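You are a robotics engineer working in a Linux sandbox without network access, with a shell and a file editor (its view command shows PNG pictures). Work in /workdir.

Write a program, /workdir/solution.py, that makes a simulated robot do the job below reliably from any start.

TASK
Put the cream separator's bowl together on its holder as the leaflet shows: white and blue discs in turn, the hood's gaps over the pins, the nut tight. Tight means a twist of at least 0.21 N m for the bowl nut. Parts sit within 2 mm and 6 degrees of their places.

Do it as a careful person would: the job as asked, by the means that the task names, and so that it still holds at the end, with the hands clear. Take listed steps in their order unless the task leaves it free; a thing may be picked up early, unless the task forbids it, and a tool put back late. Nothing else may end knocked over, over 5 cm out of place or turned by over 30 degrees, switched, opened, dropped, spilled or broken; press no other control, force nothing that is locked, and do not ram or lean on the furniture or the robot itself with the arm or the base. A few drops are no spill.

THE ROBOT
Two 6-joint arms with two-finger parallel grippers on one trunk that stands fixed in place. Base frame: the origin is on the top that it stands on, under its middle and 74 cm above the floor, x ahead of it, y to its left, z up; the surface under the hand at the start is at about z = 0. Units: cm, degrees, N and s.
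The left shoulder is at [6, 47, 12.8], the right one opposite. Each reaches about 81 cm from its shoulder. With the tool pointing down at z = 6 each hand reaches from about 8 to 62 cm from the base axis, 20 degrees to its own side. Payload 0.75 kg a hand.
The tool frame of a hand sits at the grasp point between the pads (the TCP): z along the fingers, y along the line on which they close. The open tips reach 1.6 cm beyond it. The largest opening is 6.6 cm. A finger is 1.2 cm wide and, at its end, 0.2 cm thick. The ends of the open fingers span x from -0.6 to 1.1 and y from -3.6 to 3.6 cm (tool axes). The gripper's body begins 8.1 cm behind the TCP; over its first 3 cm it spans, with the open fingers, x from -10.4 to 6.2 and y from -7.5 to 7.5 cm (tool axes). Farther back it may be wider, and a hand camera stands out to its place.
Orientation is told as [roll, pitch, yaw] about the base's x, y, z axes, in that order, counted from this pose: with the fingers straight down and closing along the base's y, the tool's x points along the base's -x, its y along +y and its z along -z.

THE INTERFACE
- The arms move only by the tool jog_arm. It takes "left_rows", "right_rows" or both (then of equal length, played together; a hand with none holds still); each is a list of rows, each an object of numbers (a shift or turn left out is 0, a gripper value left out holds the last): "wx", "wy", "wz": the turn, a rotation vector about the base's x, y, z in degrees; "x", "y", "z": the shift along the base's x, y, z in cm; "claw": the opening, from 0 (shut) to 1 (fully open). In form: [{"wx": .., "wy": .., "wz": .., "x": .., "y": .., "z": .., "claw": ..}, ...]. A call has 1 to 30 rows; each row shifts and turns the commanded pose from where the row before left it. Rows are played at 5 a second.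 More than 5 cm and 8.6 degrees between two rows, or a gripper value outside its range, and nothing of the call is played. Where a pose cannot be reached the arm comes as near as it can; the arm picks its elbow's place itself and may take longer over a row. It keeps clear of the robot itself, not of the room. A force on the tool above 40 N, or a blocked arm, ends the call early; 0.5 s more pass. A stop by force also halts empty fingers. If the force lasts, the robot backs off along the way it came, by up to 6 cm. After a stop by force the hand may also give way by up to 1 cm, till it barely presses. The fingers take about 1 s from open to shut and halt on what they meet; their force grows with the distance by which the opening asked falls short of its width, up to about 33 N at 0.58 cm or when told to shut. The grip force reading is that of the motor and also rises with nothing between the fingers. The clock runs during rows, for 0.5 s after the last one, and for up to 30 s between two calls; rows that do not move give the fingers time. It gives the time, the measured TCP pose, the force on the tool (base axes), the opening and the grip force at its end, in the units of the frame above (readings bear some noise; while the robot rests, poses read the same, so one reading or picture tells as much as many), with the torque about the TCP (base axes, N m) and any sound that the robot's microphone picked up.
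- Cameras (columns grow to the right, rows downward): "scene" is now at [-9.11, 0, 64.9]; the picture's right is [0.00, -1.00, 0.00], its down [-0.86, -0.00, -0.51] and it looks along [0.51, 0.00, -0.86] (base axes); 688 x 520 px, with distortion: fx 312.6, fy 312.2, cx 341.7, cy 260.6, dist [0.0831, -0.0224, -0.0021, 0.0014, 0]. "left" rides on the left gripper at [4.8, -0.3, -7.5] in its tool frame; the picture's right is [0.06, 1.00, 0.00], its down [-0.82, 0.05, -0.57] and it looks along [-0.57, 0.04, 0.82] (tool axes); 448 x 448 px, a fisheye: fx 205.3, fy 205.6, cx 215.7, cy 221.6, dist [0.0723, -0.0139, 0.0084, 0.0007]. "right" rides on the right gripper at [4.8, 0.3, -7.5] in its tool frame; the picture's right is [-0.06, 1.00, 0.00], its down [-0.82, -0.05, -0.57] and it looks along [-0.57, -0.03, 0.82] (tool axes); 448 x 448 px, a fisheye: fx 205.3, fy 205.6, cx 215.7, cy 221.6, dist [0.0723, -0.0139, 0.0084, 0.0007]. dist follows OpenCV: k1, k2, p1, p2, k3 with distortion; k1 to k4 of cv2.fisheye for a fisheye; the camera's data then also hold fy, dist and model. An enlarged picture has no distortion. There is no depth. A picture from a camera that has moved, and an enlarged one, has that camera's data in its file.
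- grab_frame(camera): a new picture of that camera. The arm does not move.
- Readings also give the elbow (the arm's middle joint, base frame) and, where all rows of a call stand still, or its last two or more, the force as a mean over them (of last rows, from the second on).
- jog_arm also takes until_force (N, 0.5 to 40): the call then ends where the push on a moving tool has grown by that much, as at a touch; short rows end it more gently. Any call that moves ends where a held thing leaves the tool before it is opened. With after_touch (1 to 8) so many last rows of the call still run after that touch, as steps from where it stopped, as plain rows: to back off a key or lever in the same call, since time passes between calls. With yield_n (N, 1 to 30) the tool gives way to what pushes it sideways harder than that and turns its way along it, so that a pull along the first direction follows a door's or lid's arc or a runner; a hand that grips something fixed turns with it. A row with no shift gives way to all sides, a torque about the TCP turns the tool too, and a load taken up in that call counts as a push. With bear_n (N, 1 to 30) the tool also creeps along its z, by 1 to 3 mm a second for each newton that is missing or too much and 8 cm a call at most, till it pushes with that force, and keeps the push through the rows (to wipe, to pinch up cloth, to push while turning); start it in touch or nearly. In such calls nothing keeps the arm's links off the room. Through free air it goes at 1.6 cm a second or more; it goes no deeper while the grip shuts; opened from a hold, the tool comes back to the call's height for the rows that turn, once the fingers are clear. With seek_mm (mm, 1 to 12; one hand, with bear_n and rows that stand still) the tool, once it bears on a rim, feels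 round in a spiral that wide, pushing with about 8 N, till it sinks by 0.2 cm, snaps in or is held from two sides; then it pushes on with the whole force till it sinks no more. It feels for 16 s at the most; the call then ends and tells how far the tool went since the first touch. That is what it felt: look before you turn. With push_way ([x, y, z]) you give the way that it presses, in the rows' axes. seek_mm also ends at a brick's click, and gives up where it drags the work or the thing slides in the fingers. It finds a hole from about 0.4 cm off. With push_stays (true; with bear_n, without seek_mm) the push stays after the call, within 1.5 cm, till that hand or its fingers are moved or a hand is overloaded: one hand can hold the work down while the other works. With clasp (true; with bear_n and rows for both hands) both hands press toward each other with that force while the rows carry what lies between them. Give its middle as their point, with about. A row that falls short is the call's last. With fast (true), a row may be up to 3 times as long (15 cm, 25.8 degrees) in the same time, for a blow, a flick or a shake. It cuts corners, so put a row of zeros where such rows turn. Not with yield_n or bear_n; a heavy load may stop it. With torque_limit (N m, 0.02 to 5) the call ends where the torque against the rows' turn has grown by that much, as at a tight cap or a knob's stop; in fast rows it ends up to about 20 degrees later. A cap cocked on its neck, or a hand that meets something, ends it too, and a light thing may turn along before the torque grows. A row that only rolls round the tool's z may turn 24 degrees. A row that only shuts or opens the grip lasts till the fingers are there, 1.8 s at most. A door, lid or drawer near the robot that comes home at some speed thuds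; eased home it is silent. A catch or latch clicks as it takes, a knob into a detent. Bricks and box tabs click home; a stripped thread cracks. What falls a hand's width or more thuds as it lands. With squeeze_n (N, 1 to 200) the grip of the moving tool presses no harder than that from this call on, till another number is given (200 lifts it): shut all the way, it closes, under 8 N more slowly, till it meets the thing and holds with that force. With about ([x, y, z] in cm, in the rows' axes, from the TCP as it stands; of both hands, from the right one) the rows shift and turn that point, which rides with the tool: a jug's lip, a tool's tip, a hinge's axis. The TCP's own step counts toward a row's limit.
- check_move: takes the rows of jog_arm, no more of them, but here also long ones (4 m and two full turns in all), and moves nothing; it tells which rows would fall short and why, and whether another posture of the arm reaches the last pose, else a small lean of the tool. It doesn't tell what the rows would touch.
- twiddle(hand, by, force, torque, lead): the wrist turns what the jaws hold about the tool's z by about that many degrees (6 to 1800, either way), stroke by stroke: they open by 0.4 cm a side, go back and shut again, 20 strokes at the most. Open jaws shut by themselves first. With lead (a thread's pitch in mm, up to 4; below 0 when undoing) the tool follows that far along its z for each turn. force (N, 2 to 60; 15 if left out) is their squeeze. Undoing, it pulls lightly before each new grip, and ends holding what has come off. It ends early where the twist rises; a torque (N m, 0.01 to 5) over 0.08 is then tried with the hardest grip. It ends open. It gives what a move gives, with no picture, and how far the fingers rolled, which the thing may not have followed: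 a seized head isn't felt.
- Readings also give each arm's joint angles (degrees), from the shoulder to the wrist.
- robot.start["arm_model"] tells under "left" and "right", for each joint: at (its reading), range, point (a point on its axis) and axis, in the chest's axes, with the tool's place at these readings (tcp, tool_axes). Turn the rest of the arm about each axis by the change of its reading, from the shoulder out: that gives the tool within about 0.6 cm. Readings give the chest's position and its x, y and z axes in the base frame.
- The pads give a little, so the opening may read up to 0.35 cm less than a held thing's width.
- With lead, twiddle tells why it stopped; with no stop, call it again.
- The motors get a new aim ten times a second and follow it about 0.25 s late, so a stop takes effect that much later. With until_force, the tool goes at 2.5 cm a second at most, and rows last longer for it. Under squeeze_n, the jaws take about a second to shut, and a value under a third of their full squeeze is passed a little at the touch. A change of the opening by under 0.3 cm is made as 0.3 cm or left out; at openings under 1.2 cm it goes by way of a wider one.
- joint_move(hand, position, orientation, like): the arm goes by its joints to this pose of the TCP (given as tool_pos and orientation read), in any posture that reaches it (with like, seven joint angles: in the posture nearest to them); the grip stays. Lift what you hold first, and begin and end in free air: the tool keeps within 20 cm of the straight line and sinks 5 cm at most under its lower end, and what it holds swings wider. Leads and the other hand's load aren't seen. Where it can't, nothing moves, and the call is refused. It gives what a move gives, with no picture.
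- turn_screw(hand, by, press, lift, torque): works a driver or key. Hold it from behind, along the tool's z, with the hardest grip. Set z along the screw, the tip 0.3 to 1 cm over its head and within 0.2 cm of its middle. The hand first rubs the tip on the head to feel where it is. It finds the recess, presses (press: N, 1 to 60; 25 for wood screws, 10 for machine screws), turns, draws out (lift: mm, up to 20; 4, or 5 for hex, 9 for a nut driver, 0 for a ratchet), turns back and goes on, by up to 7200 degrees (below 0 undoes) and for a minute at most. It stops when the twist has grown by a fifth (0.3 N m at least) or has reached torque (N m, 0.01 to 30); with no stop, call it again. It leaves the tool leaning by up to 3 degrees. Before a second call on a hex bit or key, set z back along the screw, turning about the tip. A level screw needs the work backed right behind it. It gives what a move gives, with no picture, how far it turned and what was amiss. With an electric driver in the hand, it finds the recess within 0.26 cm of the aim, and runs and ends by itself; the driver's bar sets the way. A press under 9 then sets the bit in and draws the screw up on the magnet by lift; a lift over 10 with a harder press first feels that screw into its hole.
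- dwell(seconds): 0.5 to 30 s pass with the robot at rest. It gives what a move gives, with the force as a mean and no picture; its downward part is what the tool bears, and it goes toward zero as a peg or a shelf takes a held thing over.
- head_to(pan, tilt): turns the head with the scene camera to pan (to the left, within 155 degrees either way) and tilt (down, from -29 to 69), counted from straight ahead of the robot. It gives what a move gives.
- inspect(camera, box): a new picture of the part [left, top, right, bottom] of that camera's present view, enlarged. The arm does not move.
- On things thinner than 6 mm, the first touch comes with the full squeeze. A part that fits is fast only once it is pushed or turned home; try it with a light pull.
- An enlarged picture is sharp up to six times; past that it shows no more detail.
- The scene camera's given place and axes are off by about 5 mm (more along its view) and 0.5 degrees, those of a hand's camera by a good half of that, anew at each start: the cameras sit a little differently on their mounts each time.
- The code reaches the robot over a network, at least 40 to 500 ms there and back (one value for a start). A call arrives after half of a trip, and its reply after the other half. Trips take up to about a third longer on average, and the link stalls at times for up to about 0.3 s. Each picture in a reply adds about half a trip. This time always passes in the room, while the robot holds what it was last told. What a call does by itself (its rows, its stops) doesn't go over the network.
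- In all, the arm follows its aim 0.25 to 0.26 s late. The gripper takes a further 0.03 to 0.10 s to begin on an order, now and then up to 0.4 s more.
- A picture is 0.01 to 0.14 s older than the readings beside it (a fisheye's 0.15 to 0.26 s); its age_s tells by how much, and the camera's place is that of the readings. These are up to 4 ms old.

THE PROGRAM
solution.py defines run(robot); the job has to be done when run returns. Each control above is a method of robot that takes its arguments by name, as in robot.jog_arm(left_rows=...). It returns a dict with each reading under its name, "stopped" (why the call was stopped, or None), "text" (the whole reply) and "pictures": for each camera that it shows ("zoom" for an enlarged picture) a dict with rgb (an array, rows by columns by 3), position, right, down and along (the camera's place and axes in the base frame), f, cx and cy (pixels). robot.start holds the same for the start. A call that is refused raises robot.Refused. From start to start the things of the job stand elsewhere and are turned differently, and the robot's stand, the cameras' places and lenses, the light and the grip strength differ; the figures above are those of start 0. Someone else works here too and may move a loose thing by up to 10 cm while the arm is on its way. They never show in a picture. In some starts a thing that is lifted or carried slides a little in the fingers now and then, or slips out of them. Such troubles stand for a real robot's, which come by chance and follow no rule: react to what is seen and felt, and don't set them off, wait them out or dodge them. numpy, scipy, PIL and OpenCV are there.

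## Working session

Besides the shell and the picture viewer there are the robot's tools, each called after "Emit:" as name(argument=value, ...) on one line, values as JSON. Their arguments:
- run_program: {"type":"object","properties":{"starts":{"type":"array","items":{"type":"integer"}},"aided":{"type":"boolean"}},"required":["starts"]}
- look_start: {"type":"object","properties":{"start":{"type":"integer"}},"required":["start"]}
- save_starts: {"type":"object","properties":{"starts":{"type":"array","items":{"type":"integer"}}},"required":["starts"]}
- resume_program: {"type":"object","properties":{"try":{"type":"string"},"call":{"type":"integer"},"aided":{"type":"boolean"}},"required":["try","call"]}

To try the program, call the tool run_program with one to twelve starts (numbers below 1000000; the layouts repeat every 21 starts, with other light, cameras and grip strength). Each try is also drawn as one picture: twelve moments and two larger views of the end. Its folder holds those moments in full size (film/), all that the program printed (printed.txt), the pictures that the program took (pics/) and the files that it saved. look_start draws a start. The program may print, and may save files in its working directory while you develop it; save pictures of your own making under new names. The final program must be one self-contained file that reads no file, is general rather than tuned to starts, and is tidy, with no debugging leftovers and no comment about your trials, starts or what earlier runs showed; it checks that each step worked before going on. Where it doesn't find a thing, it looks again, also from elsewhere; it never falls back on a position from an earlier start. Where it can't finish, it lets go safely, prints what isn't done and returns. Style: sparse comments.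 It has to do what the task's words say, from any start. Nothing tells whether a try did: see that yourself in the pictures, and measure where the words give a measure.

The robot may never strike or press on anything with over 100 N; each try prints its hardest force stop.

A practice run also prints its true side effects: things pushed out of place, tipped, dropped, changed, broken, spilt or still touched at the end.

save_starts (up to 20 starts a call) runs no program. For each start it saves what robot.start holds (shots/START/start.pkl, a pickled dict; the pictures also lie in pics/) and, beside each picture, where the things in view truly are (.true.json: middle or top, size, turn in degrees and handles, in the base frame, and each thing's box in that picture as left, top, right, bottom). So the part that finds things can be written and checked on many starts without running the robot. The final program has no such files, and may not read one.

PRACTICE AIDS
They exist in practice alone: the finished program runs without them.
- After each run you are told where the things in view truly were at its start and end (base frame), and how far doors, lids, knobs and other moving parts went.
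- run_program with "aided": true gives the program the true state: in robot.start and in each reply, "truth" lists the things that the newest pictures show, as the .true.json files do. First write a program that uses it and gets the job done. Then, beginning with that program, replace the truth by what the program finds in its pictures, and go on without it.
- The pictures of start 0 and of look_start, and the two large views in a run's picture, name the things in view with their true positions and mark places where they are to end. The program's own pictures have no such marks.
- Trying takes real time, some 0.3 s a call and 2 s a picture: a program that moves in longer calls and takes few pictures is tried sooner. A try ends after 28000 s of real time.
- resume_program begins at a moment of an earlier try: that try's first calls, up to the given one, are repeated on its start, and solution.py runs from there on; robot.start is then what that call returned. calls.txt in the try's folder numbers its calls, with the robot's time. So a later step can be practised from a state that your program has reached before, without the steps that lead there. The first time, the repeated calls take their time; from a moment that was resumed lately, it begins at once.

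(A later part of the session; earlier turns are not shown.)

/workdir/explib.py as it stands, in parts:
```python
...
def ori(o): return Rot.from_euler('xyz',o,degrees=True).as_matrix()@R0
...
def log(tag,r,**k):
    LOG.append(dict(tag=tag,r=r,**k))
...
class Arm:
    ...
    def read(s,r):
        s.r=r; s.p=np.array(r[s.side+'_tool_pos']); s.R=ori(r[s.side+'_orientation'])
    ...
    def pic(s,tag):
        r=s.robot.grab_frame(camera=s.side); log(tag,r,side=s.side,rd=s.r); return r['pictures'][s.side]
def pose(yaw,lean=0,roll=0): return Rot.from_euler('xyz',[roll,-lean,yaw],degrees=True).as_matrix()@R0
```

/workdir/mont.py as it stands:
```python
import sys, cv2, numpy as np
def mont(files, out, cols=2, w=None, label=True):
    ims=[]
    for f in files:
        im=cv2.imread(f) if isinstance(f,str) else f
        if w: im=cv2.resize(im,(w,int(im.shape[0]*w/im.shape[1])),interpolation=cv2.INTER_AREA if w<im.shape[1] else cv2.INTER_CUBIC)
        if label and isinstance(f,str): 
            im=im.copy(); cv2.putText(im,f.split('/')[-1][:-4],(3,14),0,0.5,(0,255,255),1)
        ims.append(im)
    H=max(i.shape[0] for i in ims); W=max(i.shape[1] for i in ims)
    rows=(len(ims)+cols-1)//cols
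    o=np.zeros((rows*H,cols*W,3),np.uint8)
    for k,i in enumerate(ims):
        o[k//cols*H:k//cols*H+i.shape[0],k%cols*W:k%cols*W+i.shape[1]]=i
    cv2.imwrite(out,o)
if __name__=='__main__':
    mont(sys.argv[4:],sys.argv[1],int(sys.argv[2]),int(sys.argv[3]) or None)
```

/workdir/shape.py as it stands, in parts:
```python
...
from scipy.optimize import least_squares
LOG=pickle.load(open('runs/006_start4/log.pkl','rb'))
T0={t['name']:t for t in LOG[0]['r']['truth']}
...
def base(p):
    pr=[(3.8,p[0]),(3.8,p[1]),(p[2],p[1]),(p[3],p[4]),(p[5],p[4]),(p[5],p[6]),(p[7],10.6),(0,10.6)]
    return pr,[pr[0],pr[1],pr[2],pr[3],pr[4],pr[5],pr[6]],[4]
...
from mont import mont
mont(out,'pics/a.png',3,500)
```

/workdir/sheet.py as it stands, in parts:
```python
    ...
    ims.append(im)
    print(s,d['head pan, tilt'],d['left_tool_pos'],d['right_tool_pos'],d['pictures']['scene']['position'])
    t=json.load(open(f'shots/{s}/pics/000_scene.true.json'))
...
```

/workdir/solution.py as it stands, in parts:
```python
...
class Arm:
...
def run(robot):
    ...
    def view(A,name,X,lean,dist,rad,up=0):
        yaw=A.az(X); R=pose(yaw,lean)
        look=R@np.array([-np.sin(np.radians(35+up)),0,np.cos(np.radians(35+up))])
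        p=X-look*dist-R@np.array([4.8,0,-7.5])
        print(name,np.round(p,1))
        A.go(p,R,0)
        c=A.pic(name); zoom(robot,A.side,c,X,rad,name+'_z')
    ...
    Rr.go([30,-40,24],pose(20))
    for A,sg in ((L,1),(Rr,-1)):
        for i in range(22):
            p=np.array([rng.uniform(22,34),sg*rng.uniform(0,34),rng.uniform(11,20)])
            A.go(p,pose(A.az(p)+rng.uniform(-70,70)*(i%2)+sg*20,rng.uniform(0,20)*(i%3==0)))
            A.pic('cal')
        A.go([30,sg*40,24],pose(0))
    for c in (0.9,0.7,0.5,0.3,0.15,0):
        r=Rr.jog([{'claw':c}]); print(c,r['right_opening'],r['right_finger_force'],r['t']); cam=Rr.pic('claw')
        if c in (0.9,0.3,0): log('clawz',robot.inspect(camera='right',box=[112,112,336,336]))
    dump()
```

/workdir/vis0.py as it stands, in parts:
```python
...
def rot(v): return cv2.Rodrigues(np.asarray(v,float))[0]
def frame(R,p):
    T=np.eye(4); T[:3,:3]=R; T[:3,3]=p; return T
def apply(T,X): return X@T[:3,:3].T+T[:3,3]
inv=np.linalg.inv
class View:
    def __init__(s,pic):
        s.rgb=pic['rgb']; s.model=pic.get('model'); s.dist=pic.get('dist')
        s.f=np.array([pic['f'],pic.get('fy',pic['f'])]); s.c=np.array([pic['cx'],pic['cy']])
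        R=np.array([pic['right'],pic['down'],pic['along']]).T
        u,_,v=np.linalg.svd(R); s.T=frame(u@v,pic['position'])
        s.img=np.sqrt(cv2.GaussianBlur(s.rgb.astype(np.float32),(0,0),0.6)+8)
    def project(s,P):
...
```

```bash
cd /workdir; cat > kin2.py <<'E'
from vis0 import *
import pickle,sys
from scipy.optimize import least_squares
D,AM=pickle.load(open(sys.argv[1]+'/kin.pkl','rb'))
LOG=pickle.load(open(sys.argv[1]+'/log.pkl','rb'))
J=[0,1,3,4,5,6]
def fk(m,q):
    T=np.eye(4); out=[]
    for j in J:
        a=np.array(m['axis'][j]); a=a/np.linalg.norm(a); p=np.array(m['point'][j])+[0,0,12.8]
        out.append((T[:3,:3]@a,apply(T,p)))
        R=rot(a*np.radians(q[j]-m['at'][j])); T=T@frame(R,p-R@p)
    return T@frame(np.array(m['tool_axes']).T,np.array(m['tcp'])+[0,0,12.8]),out
np.set_printoptions(precision=2,suppress=True,linewidth=150)
for sd in ('left','right'):
    d=[x for x in D if x[0]==sd and x[5]<.36]; m=AM[sd]
    jl=[l['r'] for l in LOG if l['tag']=='jog' and l['side']==sd]
    prev={b['t']:np.array(a[sd+'_joint angles']) for a,b in zip(jl,jl[1:])}
    print(sd,'fk err',np.array([fk(m,x[1])[0][:3,3]-x[2][:3,3] for x in d]).std(0))
    A,B=[],[]
    for _,q,Tt,Tr,n,med,rd in d:
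        T,ax=fk(m,q); p=T[:3,3]
        Jm=np.array([np.r_[np.cross(a,p-o)*np.pi/180,a] for a,o in ax]).T
        sg=np.sign(q-prev[rd['t']])[J]
        com=[(ax[1][1]+ax[2][1])/2,(ax[2][1]+ax[4][1])/2,(ax[4][1]*.6+p*.4)]; ms=[.8,.7,1.0]
        tau=np.array([sum(ms[k]*np.cross(com[k]-o,[0,0,-9.8])@a/100 for k in range(3) if k>=[0,0,1,2,2,3][j]) for j,(a,o) in enumerate(ax)])
        tool=np.zeros((6,6)); tool[:3,:3]=T[:3,:3]; tool[3:,3:]=T[:3,:3]
        sh=ax[1][1]; base=np.zeros((6,6)); base[:3,:3]=np.eye(3); base[3:,3:]=np.eye(3); base[:3,3:]=np.array([np.cross(e,p-sh) for e in np.eye(3)]).T*np.pi/180
        A.append(dict(off=Jm,back=Jm*sg,grav=(Jm*tau)[:,[1,2,4]],tp=tool[:,:3],tr=tool[:,3:],bp=base[:,:3],br=base[:,3:]))
        B.append(np.r_[Tr[:3,3]-Tt[:3,3],Rot.from_matrix(Tr[:3,:3]@Tt[:3,:3].T).as_rotvec(degrees=True)])
    W=np.array([1,1,1,.4,.4,.4])
    for keys in (['off'],['off','tp'],['off','tp','bp'],['off','tp','back'],['off','tp','back','bp'],['off','tp','back','grav'],['off','tp','back','grav','bp','br','tr']):
        M=np.vstack([np.hstack([a[k] for k in keys])*W[:,None] for a in A]); b=np.concatenate([x*W for x in B])
        x=np.linalg.solve(M.T@M+.005*np.eye(M.shape[1]),M.T@b); r=(b-M@x).reshape(-1,6)/W
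        print(keys,r.std(0)); i=0
        for k in keys: n=A[0][k].shape[1]; print('      ',k,x[i:i+n],end=''); i+=n
        print()
E
python3 kin2.py runs/006_start4
```

```text
left fk err [0.02 0.02 0.04]
['off'] [0.18 0.31 0.16 0.31 0.4  0.61]
       off [ 1.36  0.4  -0.05 -3.47 -0.75  0.95]
['off', 'tp'] [0.16 0.3  0.16 0.31 0.4  0.63]
       off [ 1.48  0.37 -0.36 -3.47 -0.42  1.06]       tp [-0.    0.11  0.19]
['off', 'tp', 'bp'] [0.17 0.3  0.16 0.32 0.39 0.63]
       off [ 1.14  0.52 -0.56 -3.47 -0.38  0.73]       tp [-0.02  0.11  0.17]       bp [-0.27 -0.07 -0.02]
['off', 'tp', 'back'] [0.12 0.22 0.13 0.33 0.41 0.4 ]
       off [ 1.46  0.45 -0.85 -3.45 -0.12  1.  ]       tp [0.09 0.07 0.37]       back [-0.19 -0.25 -0.32 -0.12 -0.15 -0.61]
['off', 'tp', 'back', 'bp'] [0.12 0.21 0.13 0.33 0.4  0.4 ]
       off [ 0.95  0.69 -1.53 -3.45  0.31  0.51]       tp [0.03 0.08 0.04]       back [-0.18 -0.28 -0.34 -0.11 -0.17 -0.62]       bp [-0.43 -0.08 -0.53]
['off', 'tp', 'back', 'grav'] [0.12 0.22 0.13 0.33 0.41 0.4 ]
       off [ 1.45  0.48  0.16 -3.45 -0.12  1.  ]       tp [0.1  0.07 0.36]       back [-0.19 -0.24 -0.32 -0.12 -0.15 -0.61]       grav [-0.   -0.26 -0.16]
['off', 'tp', 'back', 'grav', 'bp', 'br', 'tr'] [0.12 0.18 0.15 0.32 0.36 0.38]
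       off [ 0.42  0.91 -0.16 -2.65  0.11  0.15]       tp [-0.02  0.06 -0.17]       back [-0.18 -0.25 -0.29 -0.11 -0.17 -0.63]       grav [-0.1  -0.35 -0.86]       bp [-0.31  0.19 -0.59]       br [ 1.01 -0.37 -0.42]       tr [ 0.07  0.04 -0.15]
right fk err [0.02 0.02 0.03]
['off'] [0.2  0.43 0.21 0.45 0.44 0.69]
       off [-0.62 -0.71  0.03  1.16  0.83 -1.78]
['off', 'tp'] [0.17 0.4  0.19 0.45 0.43 0.72]
       off [-0.48 -0.35 -1.18  1.17  1.63 -1.67]       tp [ 0.36 -0.13  0.38]
['off', 'tp', 'bp'] [0.16 0.38 0.19 0.45 0.44 0.74]
       off [-0.99 -0.24 -2.01  1.17  2.32 -2.19]       tp [ 0.31 -0.2   0.15]       bp [-0.42  0.11 -0.58]
['off', 'tp', 'back'] [0.14 0.23 0.17 0.45 0.41 0.44]
       off [-0.25 -0.32 -0.38  1.13  0.76 -1.52]       tp [ 0.31 -0.18 -0.01]       back [-0.32 -0.48 -0.7   0.02 -0.16 -0.54]
['off', 'tp', 'back', 'bp'] [0.14 0.22 0.17 0.45 0.42 0.43]
       off [-0.61 -0.11 -0.96  1.13  1.1  -1.89]       tp [ 0.25 -0.2  -0.23]       back [-0.3  -0.5  -0.69  0.01 -0.13 -0.55]       bp [-0.33 -0.01 -0.39]
['off', 'tp', 'back', 'grav'] [0.15 0.22 0.15 0.48 0.38 0.44]
       off [-0.25 -0.78 -1.3   1.13  0.93 -1.53]       tp [ 0.28 -0.17  0.11]       back [-0.32 -0.51 -0.68 -0.   -0.14 -0.55]       grav [0.06 0.22 0.67]
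['off', 'tp', 'back', 'grav', 'bp', 'br', 'tr'] [0.14 0.22 0.15 0.46 0.34 0.41]
       off [-0.21 -1.53 -1.83  0.81  1.4  -0.82]       tp [ 0.23 -0.21  0.01]       back [-0.28 -0.55 -0.69 -0.06 -0.09 -0.58]       grav [0.07 0.28 1.01]       bp [-0.23  0.15 -0.13]       br [-0.46  0.88 -0.21]       tr [ 0.06 -0.46 -0.82]
```

```bash
cd /workdir; cat > fing.py <<'E'
from vis0 import *
import pickle
from explib import ori
from mont import mont
LOG=pickle.load(open('runs/006_start4/log.pkl','rb'))
cl=[l for l in LOG if l['tag']=='claw']
out=[]
for l in (cl[0],cl[4]):
    v=View(l['r']['pictures']['right']); rd=l['rd']
    Tt=frame(ori(rd['right_orientation']),rd['right_tool_pos']); M=inv(Tt)@v.T
    print(np.round(M,3),rd['right_opening'])
    im=(255*(v.rgb/255.)**.5).astype(np.uint8)[150:448,:,::-1]
    im=cv2.resize(im,None,fx=3,fy=3,interpolation=cv2.INTER_CUBIC)
    for x in range(0,448,20): cv2.line(im,(x*3+1,0),(x*3+1,8),(0,255,255)); cv2.putText(im,str(x),(x*3-10,20),0,.4,(0,255,255))
    for y in range(160,448,20): cv2.line(im,(0,(y-150)*3+1),(8,(y-150)*3+1),(0,255,255)); cv2.putText(im,str(y),(10,(y-150)*3+5),0,.4,(0,255,255))
    out.append(im[:700])
mont(out,'pics/a.png',1)
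E
python3 fing.py
```

```text
[[-5.900e-02 -8.170e-01 -5.740e-01  4.671e+00]
 [ 9.980e-01 -4.800e-02 -3.300e-02  1.640e-01]
 [-1.000e-03 -5.750e-01  8.180e-01 -7.525e+00]
 [ 0.000e+00  0.000e+00  0.000e+00  1.000e+00]] 5.91
[[-0.059 -0.816 -0.575  4.674]
 [ 0.998 -0.048 -0.034  0.17 ]
 [ 0.    -0.576  0.818 -7.522]
 [ 0.     0.     0.     1.   ]] 1.0
```

View /workdir/pics/a.png

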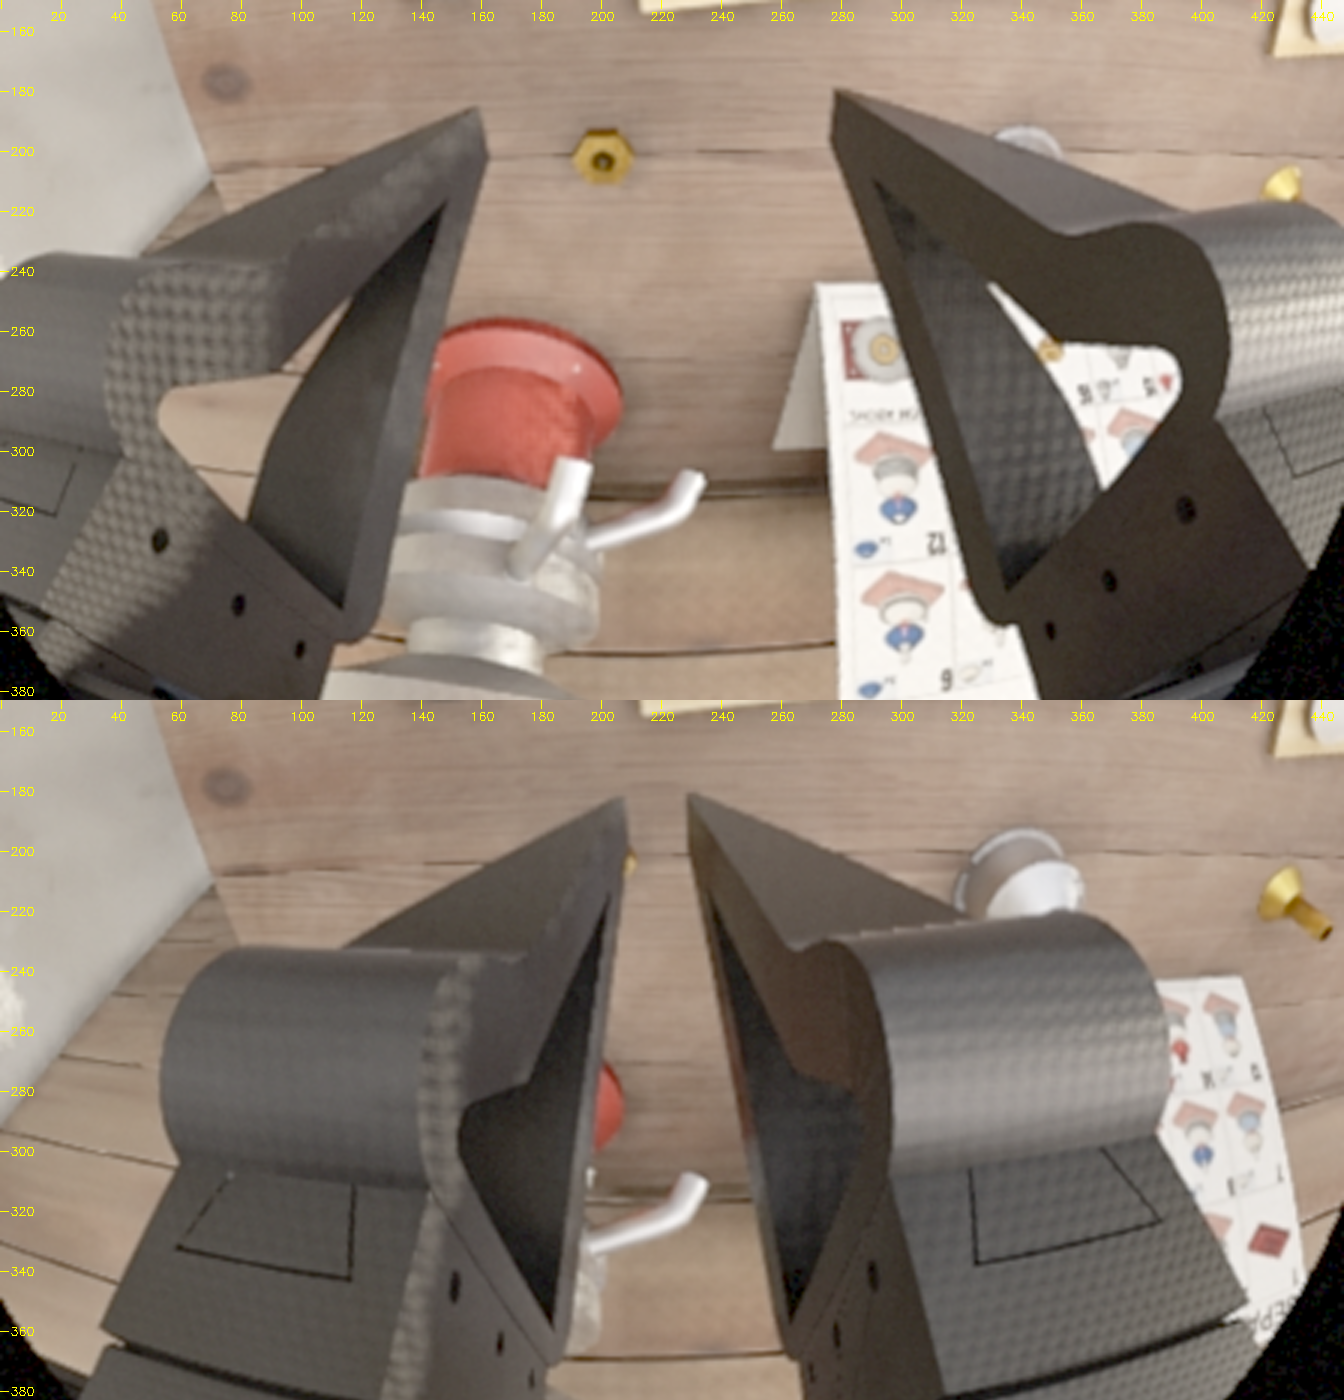

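```bash
cd /workdir; cat > fing2.py <<'E'
from vis0 import *
import pickle
from explib import ori
from scipy.optimize import least_squares
LOG=pickle.load(open('runs/006_start4/log.pkl','rb'))
cl=[l for l in LOG if l['tag']=='claw']
l=cl[0]; v=View(l['r']['pictures']['right']); rd=l['rd']
M=inv(frame(ori(rd['right_orientation']),rd['right_tool_pos']))@v.T
P={'tipfront':[(159,185.5),(207.5,182),(278,179.5),(228.5,180.5)],'tipback':[(162,201),(208.5,198),(276,196),(228.5,197)],
'innerbase':[(125,352),(189,360),(326,348),(257,358)],'hole1':[(53,329.5),(151.5,345),(395,319),(290.5,341)],'hole3':[(99.5,366),(177,376),(349.5,359.5),(270,373)],
'apex':[(149,215),(203,213),(290,209),(234,211)],'notch':[(96,236),(174,235),(354,227),(264,233)]}
for k,p in P.items():
    def f(x):
        X=np.array([[x[0],s*(o/2+x[1])+x[3],x[2]] for s,o in((-1,5.91),(-1,1),(1,5.91),(1,1))])
        return (v.project(apply(inv(M),X))-p).ravel()
    r=least_squares(f,[0,0,0,0]); print(k,np.round(r.x,2),np.round(r.fun.std(),1))
# mounts and tips over starts
for s in range(20):
    d=pickle.load(open(f'shots/{s}/start.pkl','rb')); o=[]
    for sd in('left','right'):
        v=View(d['pictures'][sd]); M=inv(frame(ori(d[sd+'_orientation']),d[sd+'_tool_pos']))@v.T
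        o+=[np.round(M[:3,3],2),np.round(Rot.from_matrix(M[:3,:3]).as_euler('zyx',degrees=True),1),v.f[0]]
    if s<8: print(s,*o)
E
python3 fing2.py
```

```text
tipfront [0.58 0.01 1.7  0.04] 0.2
tipback [-0.33  0.01  1.69  0.02] 0.3
innerbase [-2.62  0.65 -5.21  0.  ] 1.1
hole1 [ 0.92  0.79 -6.1   0.03] 0.3
hole3 [-1.49  0.78 -6.08  0.  ] 0.3
apex [-0.04  0.17 -0.09  0.02] 0.3
notch [ 1.5   0.63 -3.53  0.11] 2.1
0 [ 4.66 -0.27 -7.56] [ 85.8 -35.   -2.5] 205.3 [ 4.69  0.38 -7.52] [ 94.2 -35.    2.3] 205.3
1 [ 4.7  -0.33 -7.55] [ 85.8 -35.   -2.4] 205.3 [ 4.67  0.28 -7.53] [ 94.2 -34.9   2.4] 205.3
2 [ 4.69 -0.16 -7.54] [ 85.7 -34.9  -2.5] 205.3 [ 4.82  0.41 -7.53] [ 94.1 -35.    2.3] 205.3
3 [ 4.7  -0.34 -7.52] [ 86.  -35.   -2.2] 205.3 [ 4.64  0.26 -7.55] [ 94.4 -35.1   2.7] 205.3
4 [ 4.77 -0.38 -7.51] [ 85.8 -35.   -2.4] 205.3 [ 4.69  0.14 -7.58] [ 94.1 -35.1   2.3] 205.3
5 [ 4.69 -0.33 -7.53] [ 85.7 -35.   -2.4] 205.3 [ 4.65  0.29 -7.55] [ 94.  -35.    2.4] 205.3
6 [ 4.78 -0.23 -7.42] [ 85.9 -34.9  -2.4] 205.3 [ 4.85  0.27 -7.51] [ 94.2 -34.9   2.4] 205.3
7 [ 4.79 -0.19 -7.54] [ 85.8 -35.   -2.3] 205.3 [ 4.88  0.31 -7.52] [ 94.2 -35.    2.4] 205.3
```

```bash
mkdir -p /workdir/src; cd /workdir; cat > src/a_geom.py <<'E'
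"""Puts the cream separator's bowl together on its holder, guided by the cameras."""
import cv2
import numpy as np
from scipy.spatial import ConvexHull
from scipy.spatial.transform import Rotation

inv, norm, rad, deg = np.linalg.inv, np.linalg.norm, np.radians, np.degrees
UP = np.array([0.0, 0.0, 1.0])


# ---------------------------------------------------------------- geometry

def rot(vector):
    return cv2.Rodrigues(np.array(vector, float))[0]


def rotvec(R):
    return Rotation.from_matrix(R).as_rotvec()


def frame(R=np.eye(3), p=(0, 0, 0)):
    T = np.eye(4)
    T[:3, :3], T[:3, 3] = R, p
    return T


def upright(p, yaw=0.0):
    return frame(rot(UP * yaw), p)


def apply(T, X):
    return X @ T[:3, :3].T + T[:3, 3]


def unit(v):
    return v / np.maximum(norm(v, axis=-1, keepdims=True), 1e-12)


def nudged(T, step):
    """T turned about its own origin by step[:3] and shifted by step[3:]."""
    return frame(rot(step[:3]) @ T[:3, :3], T[:3, 3] + step[3:])


def gap(A, B):
    """The step that takes B to A."""
    return np.r_[rotvec(A[:3, :3] @ B[:3, :3].T), A[:3, 3] - B[:3, 3]]


def swing(a, b):
    """The shortest turn from direction a to direction b."""
    axis = np.cross(a, b)
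    return rot(unit(axis) * np.arctan2(norm(axis), a @ b))


def yaw_of(T):
    level = swing(T[:3, 2], UP) @ T[:3, 0]
    return np.arctan2(level[1], level[0])


def tilt_of(T):
    return deg(np.arccos(np.clip(T[2, 2], -1, 1)))


def wrap(angle, period=2 * np.pi):
    return (angle + period / 2) % period - period / 2


def spread(tilt, yaw, level, height):
    """Standard deviations of a pose, from degrees and centimetres."""
    return np.array([rad(tilt), rad(tilt), rad(yaw), level, level, height])


# ------------------------------------------------------------------ shapes

class Lathe:
    """A solid of revolution, given by (radius, height) pairs from the bottom up."""

    def __init__(self, profile, at=(0, 0, 0)):
        self.at = np.array(at, float)
        bands = [(*a, *b) for a, b in zip(profile, profile[1:]) if b[1] > a[1]]
        self.r0, self.z0, self.r1, self.z1 = np.array(bands, float).T
        self.middle = self.at + UP * (self.z0[0] + self.z1[-1]) / 2
        self.reach = np.hypot(max(r for r, _ in profile), (self.z1[-1] - self.z0[0]) / 2)

    def blocks(self, X, eye, grow):
        X, d = (X - self.at)[:, None], (eye - X)[:, None]
        dz = np.where(abs(d[..., 2]) < 1e-6, 1e-6, d[..., 2])
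        ta, tb = (self.z0 - X[..., 2]) / dz, (self.z1 - X[..., 2]) / dz
        lo, hi = np.maximum(np.minimum(ta, tb), 1e-4), np.minimum(np.maximum(ta, tb), 1)
        slope = (self.r1 - self.r0) / (self.z1 - self.z0)
        r, dr = self.r0 + grow + slope * (X[..., 2] - self.z0), slope * dz
        a = (d[..., :2] ** 2).sum(-1) - dr ** 2
        b = (X[..., :2] * d[..., :2]).sum(-1) - r * dr
        c = (X[..., :2] ** 2).sum(-1) - r ** 2
        nearest = np.clip(-b / np.where(a > 1e-9, a, 1e-9), lo, hi)
        inside = np.min([(a * t + 2 * b) * t + c for t in (lo, hi, nearest)], axis=0) < 0
        return (inside & (hi > lo)).any(1)


class Hull:
    """The convex solid around some points."""

    def __init__(self, points):
        points = np.array(points, float)
        self.planes = np.unique(ConvexHull(points).equations.round(6), axis=0)
        self.middle = (points.min(0) + points.max(0)) / 2
        self.reach = norm(points - self.middle, axis=1).max()

    def blocks(self, X, eye, grow):
        height = X @ self.planes[:, :3].T + self.planes[:, 3] - grow
        rate = (eye - X) @ self.planes[:, :3].T
        t = -height / np.where(abs(rate) < 1e-9, 1e-9, rate)
        enter = np.where(rate <= -1e-9, t, 0).max(1)
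        leave = np.where(rate > -1e-9, t, 1).min(1)
        return np.maximum(enter, 0) < np.minimum(leave, 1)


def blocked(solids, X, eye, grow):
    out = np.zeros(len(X), bool)
    way = unit(X - eye)
    for solid in solids:
        to = solid.middle - eye
        near = np.flatnonzero((to @ to - (way @ to) ** 2 < (solid.reach + 0.5) ** 2) & ~out)
        if len(near):
            out[near] = solid.blocks(X[near], eye, grow)
    return out


def rectangle(x, y, z):
    return [(x, y, z), (-x, y, z), (-x, -y, z), (x, -y, z)]


def loop(corners):
    return list(zip(corners, corners[1:] + corners[:1]))


class Shape:
    """Solids, and the circles, flanks and lines on them that show as edges."""

    def __init__(self, solids, circles=(), flanks=(), lines=()):
        self.solids = list(solids)
        self.circles = [np.r_[c, 0, 0][:4] for c in circles]
        self.flanks = list(flanks)
        self.lines = [np.array(line, float) for line in lines]

    def edges(self, eye, f, pitch=3.0):
        """Points on the edges that show from eye, some pixels apart, and their directions."""
        lines = list(self.lines)
        for (r0, z0), (r1, z1) in self.flanks:
            c = (r0 + (r1 - r0) / (z1 - z0) * (eye[2] - z0)) / max(norm(eye[:2]), 1e-6)
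            if abs(c) < 0.97:
                for a in np.arctan2(eye[1], eye[0]) + np.array([1, -1]) * np.arccos(c):
                    u = np.array([np.cos(a), np.sin(a), 0])
                    lines.append(np.array([u * r0 + UP * z0, u * r1 + UP * z1]))
        X, D, E = [], [], []
        for k, (r, z, x, y) in enumerate(self.circles):
            n = int(np.clip(2 * np.pi * r * f / norm(eye - (x, y, z)) / pitch, 8, 90))
            a = np.arange(n) * 2 * np.pi / n
            X.append(np.c_[x + r * np.cos(a), y + r * np.sin(a), np.full(n, z)])
            D.append(np.c_[-np.sin(a), np.cos(a), np.zeros(n)])
            E.append(np.full(n, k))
        for k, (a, b) in enumerate(lines, len(self.circles)):
            angle = np.arccos(min(unit(a - eye) @ unit(b - eye), 1))
            n = int(np.clip(angle * f / pitch, 1, 50))
            X.append(a + (np.arange(n)[:, None] + 0.75) / (n + 0.5) * (b - a))
            D.append(np.tile(unit(b - a), (n, 1)))
            E.append(np.full(n, k))
        X, D, E = np.vstack(X), np.vstack(D), np.concatenate(E)
        seen = ~blocked(self.solids, X, eye, -0.02)
        return X[seen], D[seen], E[seen]


class Body:
    """A shape at a pose that is known to within sigma; held ones ride with the camera."""

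    def __init__(self, shape, T, sigma, name="", held=False):
        self.shape, self.T, self.sigma, self.name, self.held = shape, T, sigma, name, held
        self.support, self.seen = 0.0, 0

    @property
    def p(self):
        return self.T[:3, 3]
E
cat > src/c_view.py <<'E'


# ------------------------------------------------------------------ seeing

class View:
    """A picture with its lens and its camera's pose."""

    def __init__(self, picture):
        self.rgb, self.model, self.dist = picture["rgb"], picture.get("model"), picture.get("dist")
        self.f = np.array([picture["f"], picture.get("fy", picture["f"])])
        self.c = np.array([picture["cx"], picture["cy"]])
        u, _, v = np.linalg.svd(np.array([picture[k] for k in ("right", "down", "along")]).T)
        self.T = frame(u @ v, picture["position"])
        self.soft = cv2.GaussianBlur(self.rgb.astype(np.float32), (0, 0), 0.6)
        self.tone = np.sqrt(self.soft + 8)
        self.slopes = {}

    def project(self, X):
        P = (X - self.T[:3, 3]) @ self.T[:3, :3]
        if self.model == "fisheye":
            r = np.maximum(np.hypot(P[..., 0], P[..., 1]), 1e-9)
            t, k = np.arctan2(r, P[..., 2]), self.dist
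            q = np.minimum(t * t, 3)
            t = t * (1 + q * (k[0] + q * (k[1] + q * (k[2] + q * k[3]))))
            return P[..., :2] * (t / r)[..., None] * self.f + self.c
        x, y = (P[..., k] / np.maximum(P[..., 2], 1e-3) for k in (0, 1))
        if self.model == "radial":
            k1, k2, p1, p2, k3 = self.dist
            q = np.minimum(x * x + y * y, 2.5)
            g = 1 + q * (k1 + q * (k2 + q * k3))
            x, y = (x * g + 2 * p1 * x * y + p2 * (q + 2 * x * x),
                    y * g + 2 * p2 * x * y + p1 * (q + 2 * y * y))
        return np.stack([x, y], -1) * self.f + self.c

    def shows(self, uv, margin=4):
        h, w = self.rgb.shape[:2]
        ok = (uv > margin).all(-1) & (uv[..., 0] < w - margin) & (uv[..., 1] < h - margin)
        if self.model == "fisheye":
            ok &= norm((uv - self.c) / self.f, axis=-1) < 1.17
        return ok

    @staticmethod
    def sample(image, uv):
        flat = np.clip(uv, -9, 9999).reshape(-1, 2).astype(np.float32)
        grid = np.resize(flat, (len(flat) // 512 + 1, 512, 2))
        out = cv2.remap(image, grid, None, cv2.INTER_LINEAR, borderMode=cv2.BORDER_REPLICATE)
        return out.reshape(-1, *image.shape[2:])[:len(flat)].reshape(*uv.shape[:-1], *image.shape[2:])

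    def agreement(self, uv, n, blur):
        """How far the picture has an edge across n at each of these pixels, from -1 to 1."""
        if blur not in self.slopes:
            gx, gy = (cv2.Sobel(self.tone, cv2.CV_32F, a, 1 - a) / 8 for a in (1, 0))
            field = np.dstack([(gx * gx - gy * gy).sum(2), 2 * (gx * gy).sum(2), (gx * gx + gy * gy).sum(2)])
            field = cv2.GaussianBlur(field, (0, 0), 0.7)
            field = field[..., :2] / (field[..., 2:] + 0.08)
            self.slopes[blur] = cv2.GaussianBlur(field, (0, 0), blur) if blur else field
        g = self.sample(self.slopes[blur], uv)
        return g[..., 0] * (n[..., 0] ** 2 - n[..., 1] ** 2) + g[..., 1] * 2 * n[..., 0] * n[..., 1]

    def crossings(self, uv, n, reach):
        """Offsets and strengths of the edges met along the normals."""
        s = np.arange(-reach - 1, reach + 1.01, 0.5)
        line = uv[:, None] + n[:, None] * s[:, None]
        side = np.c_[-n[:, 1], n[:, 0]][:, None]
        left, mid, right = (self.sample(self.tone, line + k * side) for k in (-1.2, 0, 1.2))
        tone = (left + mid + right) / 3
        g = norm(tone[:, 2:] - tone[:, :-2], axis=2)
        along = norm(left - right, axis=2)[:, 2:-2] / 2.4
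        a, b, c = g[:, :-2], g[:, 1:-1], g[:, 2:]
        strength = np.where((b >= a) & (b > c) & (b > 1.5 * along), b, 0)
        return s[2:-2] + np.clip(0.25 * (a - c) / np.minimum(a - 2 * b + c, -1e-6), -0.3, 0.3), strength

    def place(self, body):
        return self.T @ body.T if body.held else body.T

    def outline(self, body, others=(), pitch=3.0):
        """The body's edge points that show: in its own frame, their directions and edge numbers."""
        T, eye = self.place(body), self.T[:3, 3]
        X, D, E = body.shape.edges(apply(inv(T), eye), self.f[0], pitch)
        W = apply(T, X)
        ok = self.shows(self.project(W))
        for other in others:
            if other is not body and ok.any():
                back = inv(self.place(other))
                ok[ok] = ~blocked(other.shape.solids, apply(back, W[ok]), apply(back, eye), 0.08)
        return X[ok], D[ok], E[ok]

    def normals(self, T, X, D):
        uv = self.project(apply(T, X))
        t = unit(self.project(apply(T, X + 0.01 * D)) - uv)
        return uv, np.stack([t[..., 1], -t[..., 0]], -1)


def fit(view, bodies, camera=None, cover=(), reaches=(5, 4, 3, 2, 2, 1.5)):
    """Moves the bodies, and the camera if its sigma is given, till their edges meet the picture's."""
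    everything = [*bodies, *cover]
    start = [b.T.copy() for b in bodies] + [view.T.copy()]
    sigma = np.concatenate([b.sigma for b in bodies] + [np.zeros(6) if camera is None else camera])
    prior = 1 / np.maximum(sigma, 1e-6) ** 2
    normal = np.diag(prior)
    for turn, reach in enumerate(reaches):
        if turn % 2 == 0:
            marks = [view.outline(b, everything) for b in bodies]
            owner = np.concatenate([np.full(len(m[0]), k) for k, m in enumerate(marks)])
            if not len(owner):
                break
        uv, n = map(np.vstack, zip(*(view.normals(view.place(b), *m[:2]) for b, m in zip(bodies, marks))))
        offsets, strength = view.crossings(uv, n, reach)
        merit = np.minimum(strength, 1.5) ** 0.7 * (strength > 0.12)
        for scale in (0.6 * reach, 0.4 * reach, 0.3 * reach):
            W = np.vstack([apply(view.place(b), m[0]) for b, m in zip(bodies, marks)])
            now = view.project(W)
            miss = offsets - ((now - uv) * n).sum(1)[:, None]
            weight = merit / (1 + (miss / scale) ** 2) ** 2
            pick = np.arange(len(W)), weight.argmax(1)
            miss, weight = miss[pick], weight[pick] * 2
            g = np.stack([((view.project(W + e) - now) * n).sum(1) for e in np.eye(3) * 1e-3], 1) * 1e3
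            J = np.zeros((len(W), len(prior)))
            for k, b in enumerate(bodies):
                i = owner == k
                axes = view.T[:3, :3] if b.held else np.eye(3)
                J[i, 6 * k:6 * k + 6] = np.c_[np.cross(W[i] - view.place(b)[:3, 3], g[i]) @ axes, g[i] @ axes]
                if not b.held:
                    J[i, -6:] = -np.c_[np.cross(W[i] - view.T[:3, 3], g[i]), g[i]]
            drift = np.concatenate([gap(T, T0) for T, T0 in zip([b.T for b in bodies] + [view.T], start)])
            normal = J.T @ (J * weight[:, None]) + np.diag(prior)
            step = np.linalg.solve(normal, J.T @ (weight * miss) - prior * drift).reshape(-1, 6)
            for b, s in zip([*bodies, view], step):
                b.T = nudged(b.T, s)
    doubt = np.sqrt(np.diag(inv(normal))).reshape(-1, 6)
    for k, b in enumerate(bodies):
        mine = owner == k
        b.seen, b.doubt = mine.sum(), doubt[k]
        b.support = np.mean((abs(miss[mine]) < 0.8) & (weight[mine] > 0.05)) if b.seen else 0.0
    return doubt[-1]
E
cat > dev.py <<'E'
import glob,pickle,json,sys
for _f in sorted(glob.glob('/workdir/src/[a-e]_*.py')): exec(compile(open(_f).read(),_f,'exec'))
from mont import mont
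np.set_printoptions(precision=2,suppress=True,linewidth=170)
def draw(v,bodies,cover=(),z=2,gamma=.8,crop=None):
    im=cv2.resize((255*(v.rgb[...,::-1]/255.)**gamma).astype(np.uint8),None,fx=z,fy=z,interpolation=cv2.INTER_CUBIC)
    al=[]
    for b in bodies:
        X,D,E=v.outline(b,[*bodies,*cover])
        if not len(X): continue
        uv=v.project(apply(v.place(b),X)); al.append(uv)
        for u in uv: cv2.circle(im,tuple(np.round(((u+.5)*z-.5)*8).astype(int)),6,(255,0,255) if b.held else (0,255,0),-1,cv2.LINE_AA,3)
    if crop is not None:
        c=(v.project(np.array(crop[0],float))*z).astype(int); h=crop[1]
        im=cv2.getRectSubPix(im,(2*h,2*h),(float(c[0]),float(c[1])))
    return im
def ori(o): return Rotation.from_euler('xyz',o,degrees=True).as_matrix()@np.diag([-1.,1,-1])
def shapefit(make,p0,obs,sig,reaches=(5,4,3,3,2,2,2),free=None):
    """obs: list of (view, fn(shape)->(bodies, index of body, camera sigma, cover))"""
    p=np.array(p0,float)
    for reach in reaches:
        A=np.diag(1/np.array(sig)**2); B=-A@(p-p0)
        for v,bodies,idx,cam,cover in obs:
            for i in idx: bodies[i].shape=make(p)
            fit(v,bodies,cam,cover,(reach,reach))
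            for i in idx:
                b=bodies[i]; T=v.place(b); eye=apply(inv(T),v.T[:3,3])
                X,D,E=v.outline(b,[*bodies,*cover])
                if len(X)<5: continue
                uv,n=v.normals(T,X,D); off,st=v.crossings(uv,n,reach)
                w=np.minimum(st,1.5)**.7*(st>.12)/(1+(off/(.4*reach))**2)**2; k=np.arange(len(X)),w.argmax(1); off,w=off[k],w[k]
                J=[]
                for j in range(len(p)):
                    s=make(p+1e-3*np.eye(len(p))[j]); s.solids=[]
                    X1,_,E1=s.edges(eye,v.f[0]); d=norm(X[:,None]-X1[None],axis=2)+9*(E[:,None]!=E1[None]); X1=X1[d.argmin(1)]
                    J.append(np.where(d.min(1)<.01,((v.project(apply(T,X1))-uv)*n).sum(1)*1e3,0))
                J=np.array(J).T
                if free is not None:
                    W=apply(T,X); g=np.stack([((v.project(W+e)-uv)*n).sum(1) for e in np.eye(3)*1e-3],1)*1e3
                    K=np.c_[np.cross(W-T[:3,3],g),g][:,free]; J=J-K@np.linalg.lstsq(K*np.sqrt(w)[:,None],J*np.sqrt(w)[:,None],rcond=1e-6)[0]
                A+=J.T@(J*w[:,None]); B+=J.T@(w*off)
        p=p+np.linalg.solve(A,B)
    return p,np.sqrt(np.diag(inv(A)))
E
cat > m1.py <<'E'
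from dev import *
LOG=pickle.load(open('runs/006_start4/log.pkl','rb'))
def finger(p,o):
    L=[];S=[]
    for s in(1,-1):
        A,B,C,Dd,A2=[p[0],s*(o/2),p[2]],[p[1],s*o/2,p[2]],[p[3],s*(o/2+p[4]),-4],[p[5],s*(o/2+p[6]),-2],[p[0],s*(o/2+p[7]),p[2]]
        L+=[(A,B),(B,C),(A2,Dd)]
    return Shape([],lines=L)
obs=[]
p0=np.array([.58,-.33,1.7,-2.2,.54,1.2,2.0,.15])
from scipy.optimize import least_squares
cl=[l for l in LOG if l['tag'] in('claw','clawz')]; V=[]
for l in cl:
    if l['tag']=='claw': rd=l['rd']
    v=View(list(l['r']['pictures'].values())[0]); v.T=inv(frame(ori(rd['right_orientation']),rd['right_tool_pos']))@v.T
    V.append((v,rd['right_opening']))
p=np.r_[p0,0]
def pts(p,o):
    sh=finger(p,o); t=np.linspace(.08,.92,14)[:,None]
    return np.vstack([a+t*(b-a) for a,b in sh.lines])+[0,p[8],0],np.vstack([np.tile(unit(b-a),(14,1)) for a,b in sh.lines])
for reach in (12,8,6,4,3,2,2):
    M=[]
    for v,o in V:
        X,D=pts(p,o); uv,n=v.normals(np.eye(4),X,D); off,st=v.crossings(uv,n,reach); w=st/(1+(off/reach)**2); k=np.arange(len(X)),w.argmax(1)
        M.append((uv+n*off[k][:,None],n,np.minimum(w[k],1)*(o>.5)))
    r=least_squares(lambda p:np.concatenate([((v.project(pts(p,o)[0])-q)*n).sum(1)*w for (v,o),(q,n,w) in zip(V,M)]),p,loss='cauchy',f_scale=reach/5); p=r.x
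print(np.round(p,3),np.median(abs(r.fun)))
for s in range(20):
    d=pickle.load(open(f'shots/{s}/start.pkl','rb')); o=[]
    for sd in('left','right'):
        v=View(d['pictures'][sd]); M=inv(frame(ori(d[sd+'_orientation']),d[sd+'_tool_pos']))@v.T; v.T=M.copy()
        b=Body(finger(p,d[sd+'_opening']),np.eye(4),np.zeros(6))
        sg=fit(v,[b],spread(.3,.3,.3,.3),reaches=(14,12,10,8,6,4,3,2,2,2))
        o+=[M[:3,3],v.T[:3,3],deg(gap(v.T,M)[:3]),round(b.support,2)]
    print(s,*o)
print(sg)
E
python3 m1.py
```

```text
[ 0.57 -0.4   1.67 -2.5   0.57  1.31  1.75  0.2   0.04] 0.11606531615066042
0 [ 4.66 -0.27 -7.56] [ 4.13 -0.12 -6.83] [-0.16  0.34 -0.  ] 0.66 [ 4.69  0.38 -7.52] [ 4.59  0.17 -7.33] [-0.18  0.32  0.24] 1.0
1 [ 4.7  -0.33 -7.55] [ 4.54 -0.52 -6.75] [-0.04  0.11 -1.44] 0.76 [ 4.67  0.28 -7.53] [ 4.55  0.42 -7.29] [ 0.2  -0.09 -0.29] 0.46
2 [ 4.69 -0.16 -7.54] [ 4.85 -0.39 -7.7 ] [-0.27  0.03  0.17] 0.98 [ 4.82  0.41 -7.53] [ 4.74  0.3  -7.52] [0.17 0.09 0.1 ] 0.96
3 [ 4.7  -0.34 -7.52] [ 4.36 -0.14 -6.85] [-0.32  0.26  0.23] 0.69 [ 4.64  0.26 -7.55] [ 4.61  0.46 -7.63] [-0.18  0.11 -0.08] 0.97
4 [ 4.77 -0.38 -7.51] [ 4.43 -0.28 -7.21] [-0.29  0.27 -0.11] 0.97 [ 4.69  0.14 -7.58] [ 4.64  0.13 -7.48] [ 0.05  0.06 -0.11] 0.95
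5 [ 4.69 -0.33 -7.53] [ 4.49 -0.1  -7.45] [-0.17  0.23  0.05] 0.96 [ 4.65  0.29 -7.55] [ 4.82  0.48 -7.71] [ 0.02 -0.06  0.24] 0.95
6 [ 4.78 -0.23 -7.42] [ 4.64  0.01 -7.12] [ 0.18 -0.07  1.09] 0.89 [ 4.85  0.27 -7.51] [ 4.73  0.28 -6.91] [ 0.11  0.2  -0.07] 0.68
7 [ 4.79 -0.19 -7.54] [ 4.28 -0.28 -6.95] [-0.14  0.1  -0.09] 1.0 [ 4.88  0.31 -7.52] [ 5.04  0.17 -7.7 ] [ 0.04  0.13 -0.06] 0.99
8 [ 4.83 -0.34 -7.52] [ 4.89 -0.33 -7.28] [-0.09  0.16 -0.11] 0.99 [ 4.81  0.16 -7.52] [ 4.3   0.29 -6.42] [-0.19  0.37  0.24] 0.65
9 [ 4.83 -0.26 -7.52] [ 4.53 -0.28 -7.56] [-0.18  0.19 -0.14] 0.97 [ 4.84  0.23 -7.54] [ 4.51  0.32 -7.48] [0.14 0.17 0.02] 0.99
10 [ 4.78 -0.33 -7.54] [ 4.54 -0.08 -7.49] [-0.14  0.07 -0.02] 0.97 [ 4.72  0.22 -7.52] [ 4.5   0.14 -7.7 ] [0.17 0.1  0.11] 0.99
11 [ 4.82 -0.36 -7.51] [ 4.6  -0.21 -7.67] [-0.09 -0.03 -0.03] 0.96 [ 4.75  0.14 -7.5 ] [ 4.44  0.1  -7.36] [0.01 0.24 0.01] 0.9
12 [ 4.81 -0.22 -7.54] [ 4.34 -0.25 -6.85] [-0.26  0.22  0.18] 0.68 [ 4.88  0.33 -7.51] [ 5.45  0.36 -8.8 ] [-0.16  0.06  0.1 ] 0.43
13 [ 4.66 -0.31 -7.52] [ 4.41  0.03 -7.42] [-0.43  0.48 -0.08] 0.99 [ 4.65  0.35 -7.54] [ 4.37  0.13 -7.35] [-0.15  0.16 -0.14] 1.0
14 [ 4.65 -0.25 -7.54] [ 4.4  -0.33 -6.83] [-0.32  0.07  0.48] 0.86 [ 4.71  0.41 -7.55] [ 4.78  0.32 -8.27] [-0.05 -0.13 -0.  ] 0.44
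15 [ 4.72 -0.21 -7.5 ] [ 4.73 -0.25 -7.55] [-0.11  0.13 -0.05] 0.68 [ 4.78  0.4  -7.53] [ 4.44  0.48 -7.61] [0.18 0.27 0.14] 0.84
16 [ 4.79 -0.2  -7.51] [ 4.61 -0.47 -7.48] [ 0.04  0.2  -0.07] 1.0 [ 4.88  0.31 -7.55] [ 4.7   0.3  -7.44] [-0.33  0.03  0.02] 0.93
17 [ 4.78 -0.24 -7.55] [ 4.64 -0.52 -7.65] [-0.06  0.4   0.19] 0.99 [ 4.86  0.32 -7.52] [ 4.47  0.35 -7.22] [-0.09  0.28  0.11] 0.97
18 [ 4.63 -0.31 -7.53] [ 4.59 -0.31 -7.41] [ 0.03  0.12 -0.48] 0.96 [ 4.62  0.34 -7.53] [ 4.25  0.25 -7.34] [-0.16  0.23 -0.29] 0.88
19 [ 4.77 -0.2  -7.55] [ 4.79 -0.31 -6.71] [ 0.08 -0.17 -1.2 ] 0.74 [ 4.86  0.32 -7.54] [ 4.88  0.11 -8.05] [ 0.02 -0.06  0.03] 0.46
[0.   0.   0.   0.03 0.05 0.06]
```

```bash
cd /workdir; python3 - <<'E'
s=open('src/c_view.py').read()
s=s.replace('''    def shows(self''','''    def ground(self, uv, z):
        """Where the ray through a pixel meets the level z."""
        d = (np.asarray(uv, float) - self.c) / self.f
        for _ in range(12):
            t = norm(d) + 1e-9
            way = self.T[:3, :3] @ (np.r_[d * np.sin(t) / t, np.cos(t)] if self.model == "fisheye" else np.r_[d, 1])
            d = d + 0.7 * (uv - self.project(self.T[:3, 3] + way)) / self.f
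        return self.T[:3, 3] + way * (z - self.T[2, 3]) / way[2]

    def shows(self''')
open('src/c_view.py','w').write(s)
E
cat > m2.py <<'E'
from dev import *
def load(f):
    p=json.load(open(f+'.json')); p['rgb']=cv2.imread(f+'.png')[...,::-1].copy(); return View(p)
v=load('runs/004_start0/pics/008_zoom')
for nm,z,P in (('riv',1.0,[(134,121),(365,122),(134,246),(375,247)]),('plate',.9,[(105,101),(393,101),(104,270),(405,270)]),('foot',0,[(104,290),(405,290)]),('block',2.0,[(183,119),(322,119),(183,211),(326,211)]),('blockfoot',1,[(184,229),(325,229)]),('sock',2.0,[(209,141),(298,141),(209,188),(301,188)]),('floor',1,[(210,160),(298,160)])):
    print(nm,[v.ground(np.array(p)*1.376,z)[:2] for p in P])
v=load('runs/004_start0/pics/014_zoom')
print([v.ground(np.array(p)*1.376,1)[:2] for p in [(61,47),(67,358)]])
LOG=pickle.load(open('runs/006_start4/log.pkl','rb'))
cal=[l for l in LOG if l['tag']=='cal']
mont([cv2.resize(cal[i]['r']['pictures'][cal[i]['side']]['rgb'][...,::-1],None,fx=2,fy=2,interpolation=cv2.INTER_CUBIC)[:520] for i in (0,12,22,38)],'pics/a.png',2)
E
python3 m2.py
```

```text
riv [array([29.11, -0.9 ]), array([29.07, -9.12]), array([24.1 , -0.87]), array([24.07, -9.16])]
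plate [array([30.  ,  0.13]), array([ 30.01, -10.19]), array([23.23,  0.16]), array([ 23.23, -10.14])]
foot [array([22.91,  0.16]), array([ 22.92, -10.23])]
block [array([28.59, -2.61]), array([28.6 , -7.48]), array([24.93, -2.54]), array([24.93, -7.43])]
blockfoot [array([24.76, -2.6 ]), array([24.76, -7.48])]
sock [array([27.7, -3.5]), array([27.7, -6.6]), array([25.83, -3.45]), array([25.83, -6.62])]
floor [array([27.51, -3.57]), array([27.51, -6.67])]
[array([ 35.77, -14.12]), array([ 18.03, -12.78])]
```

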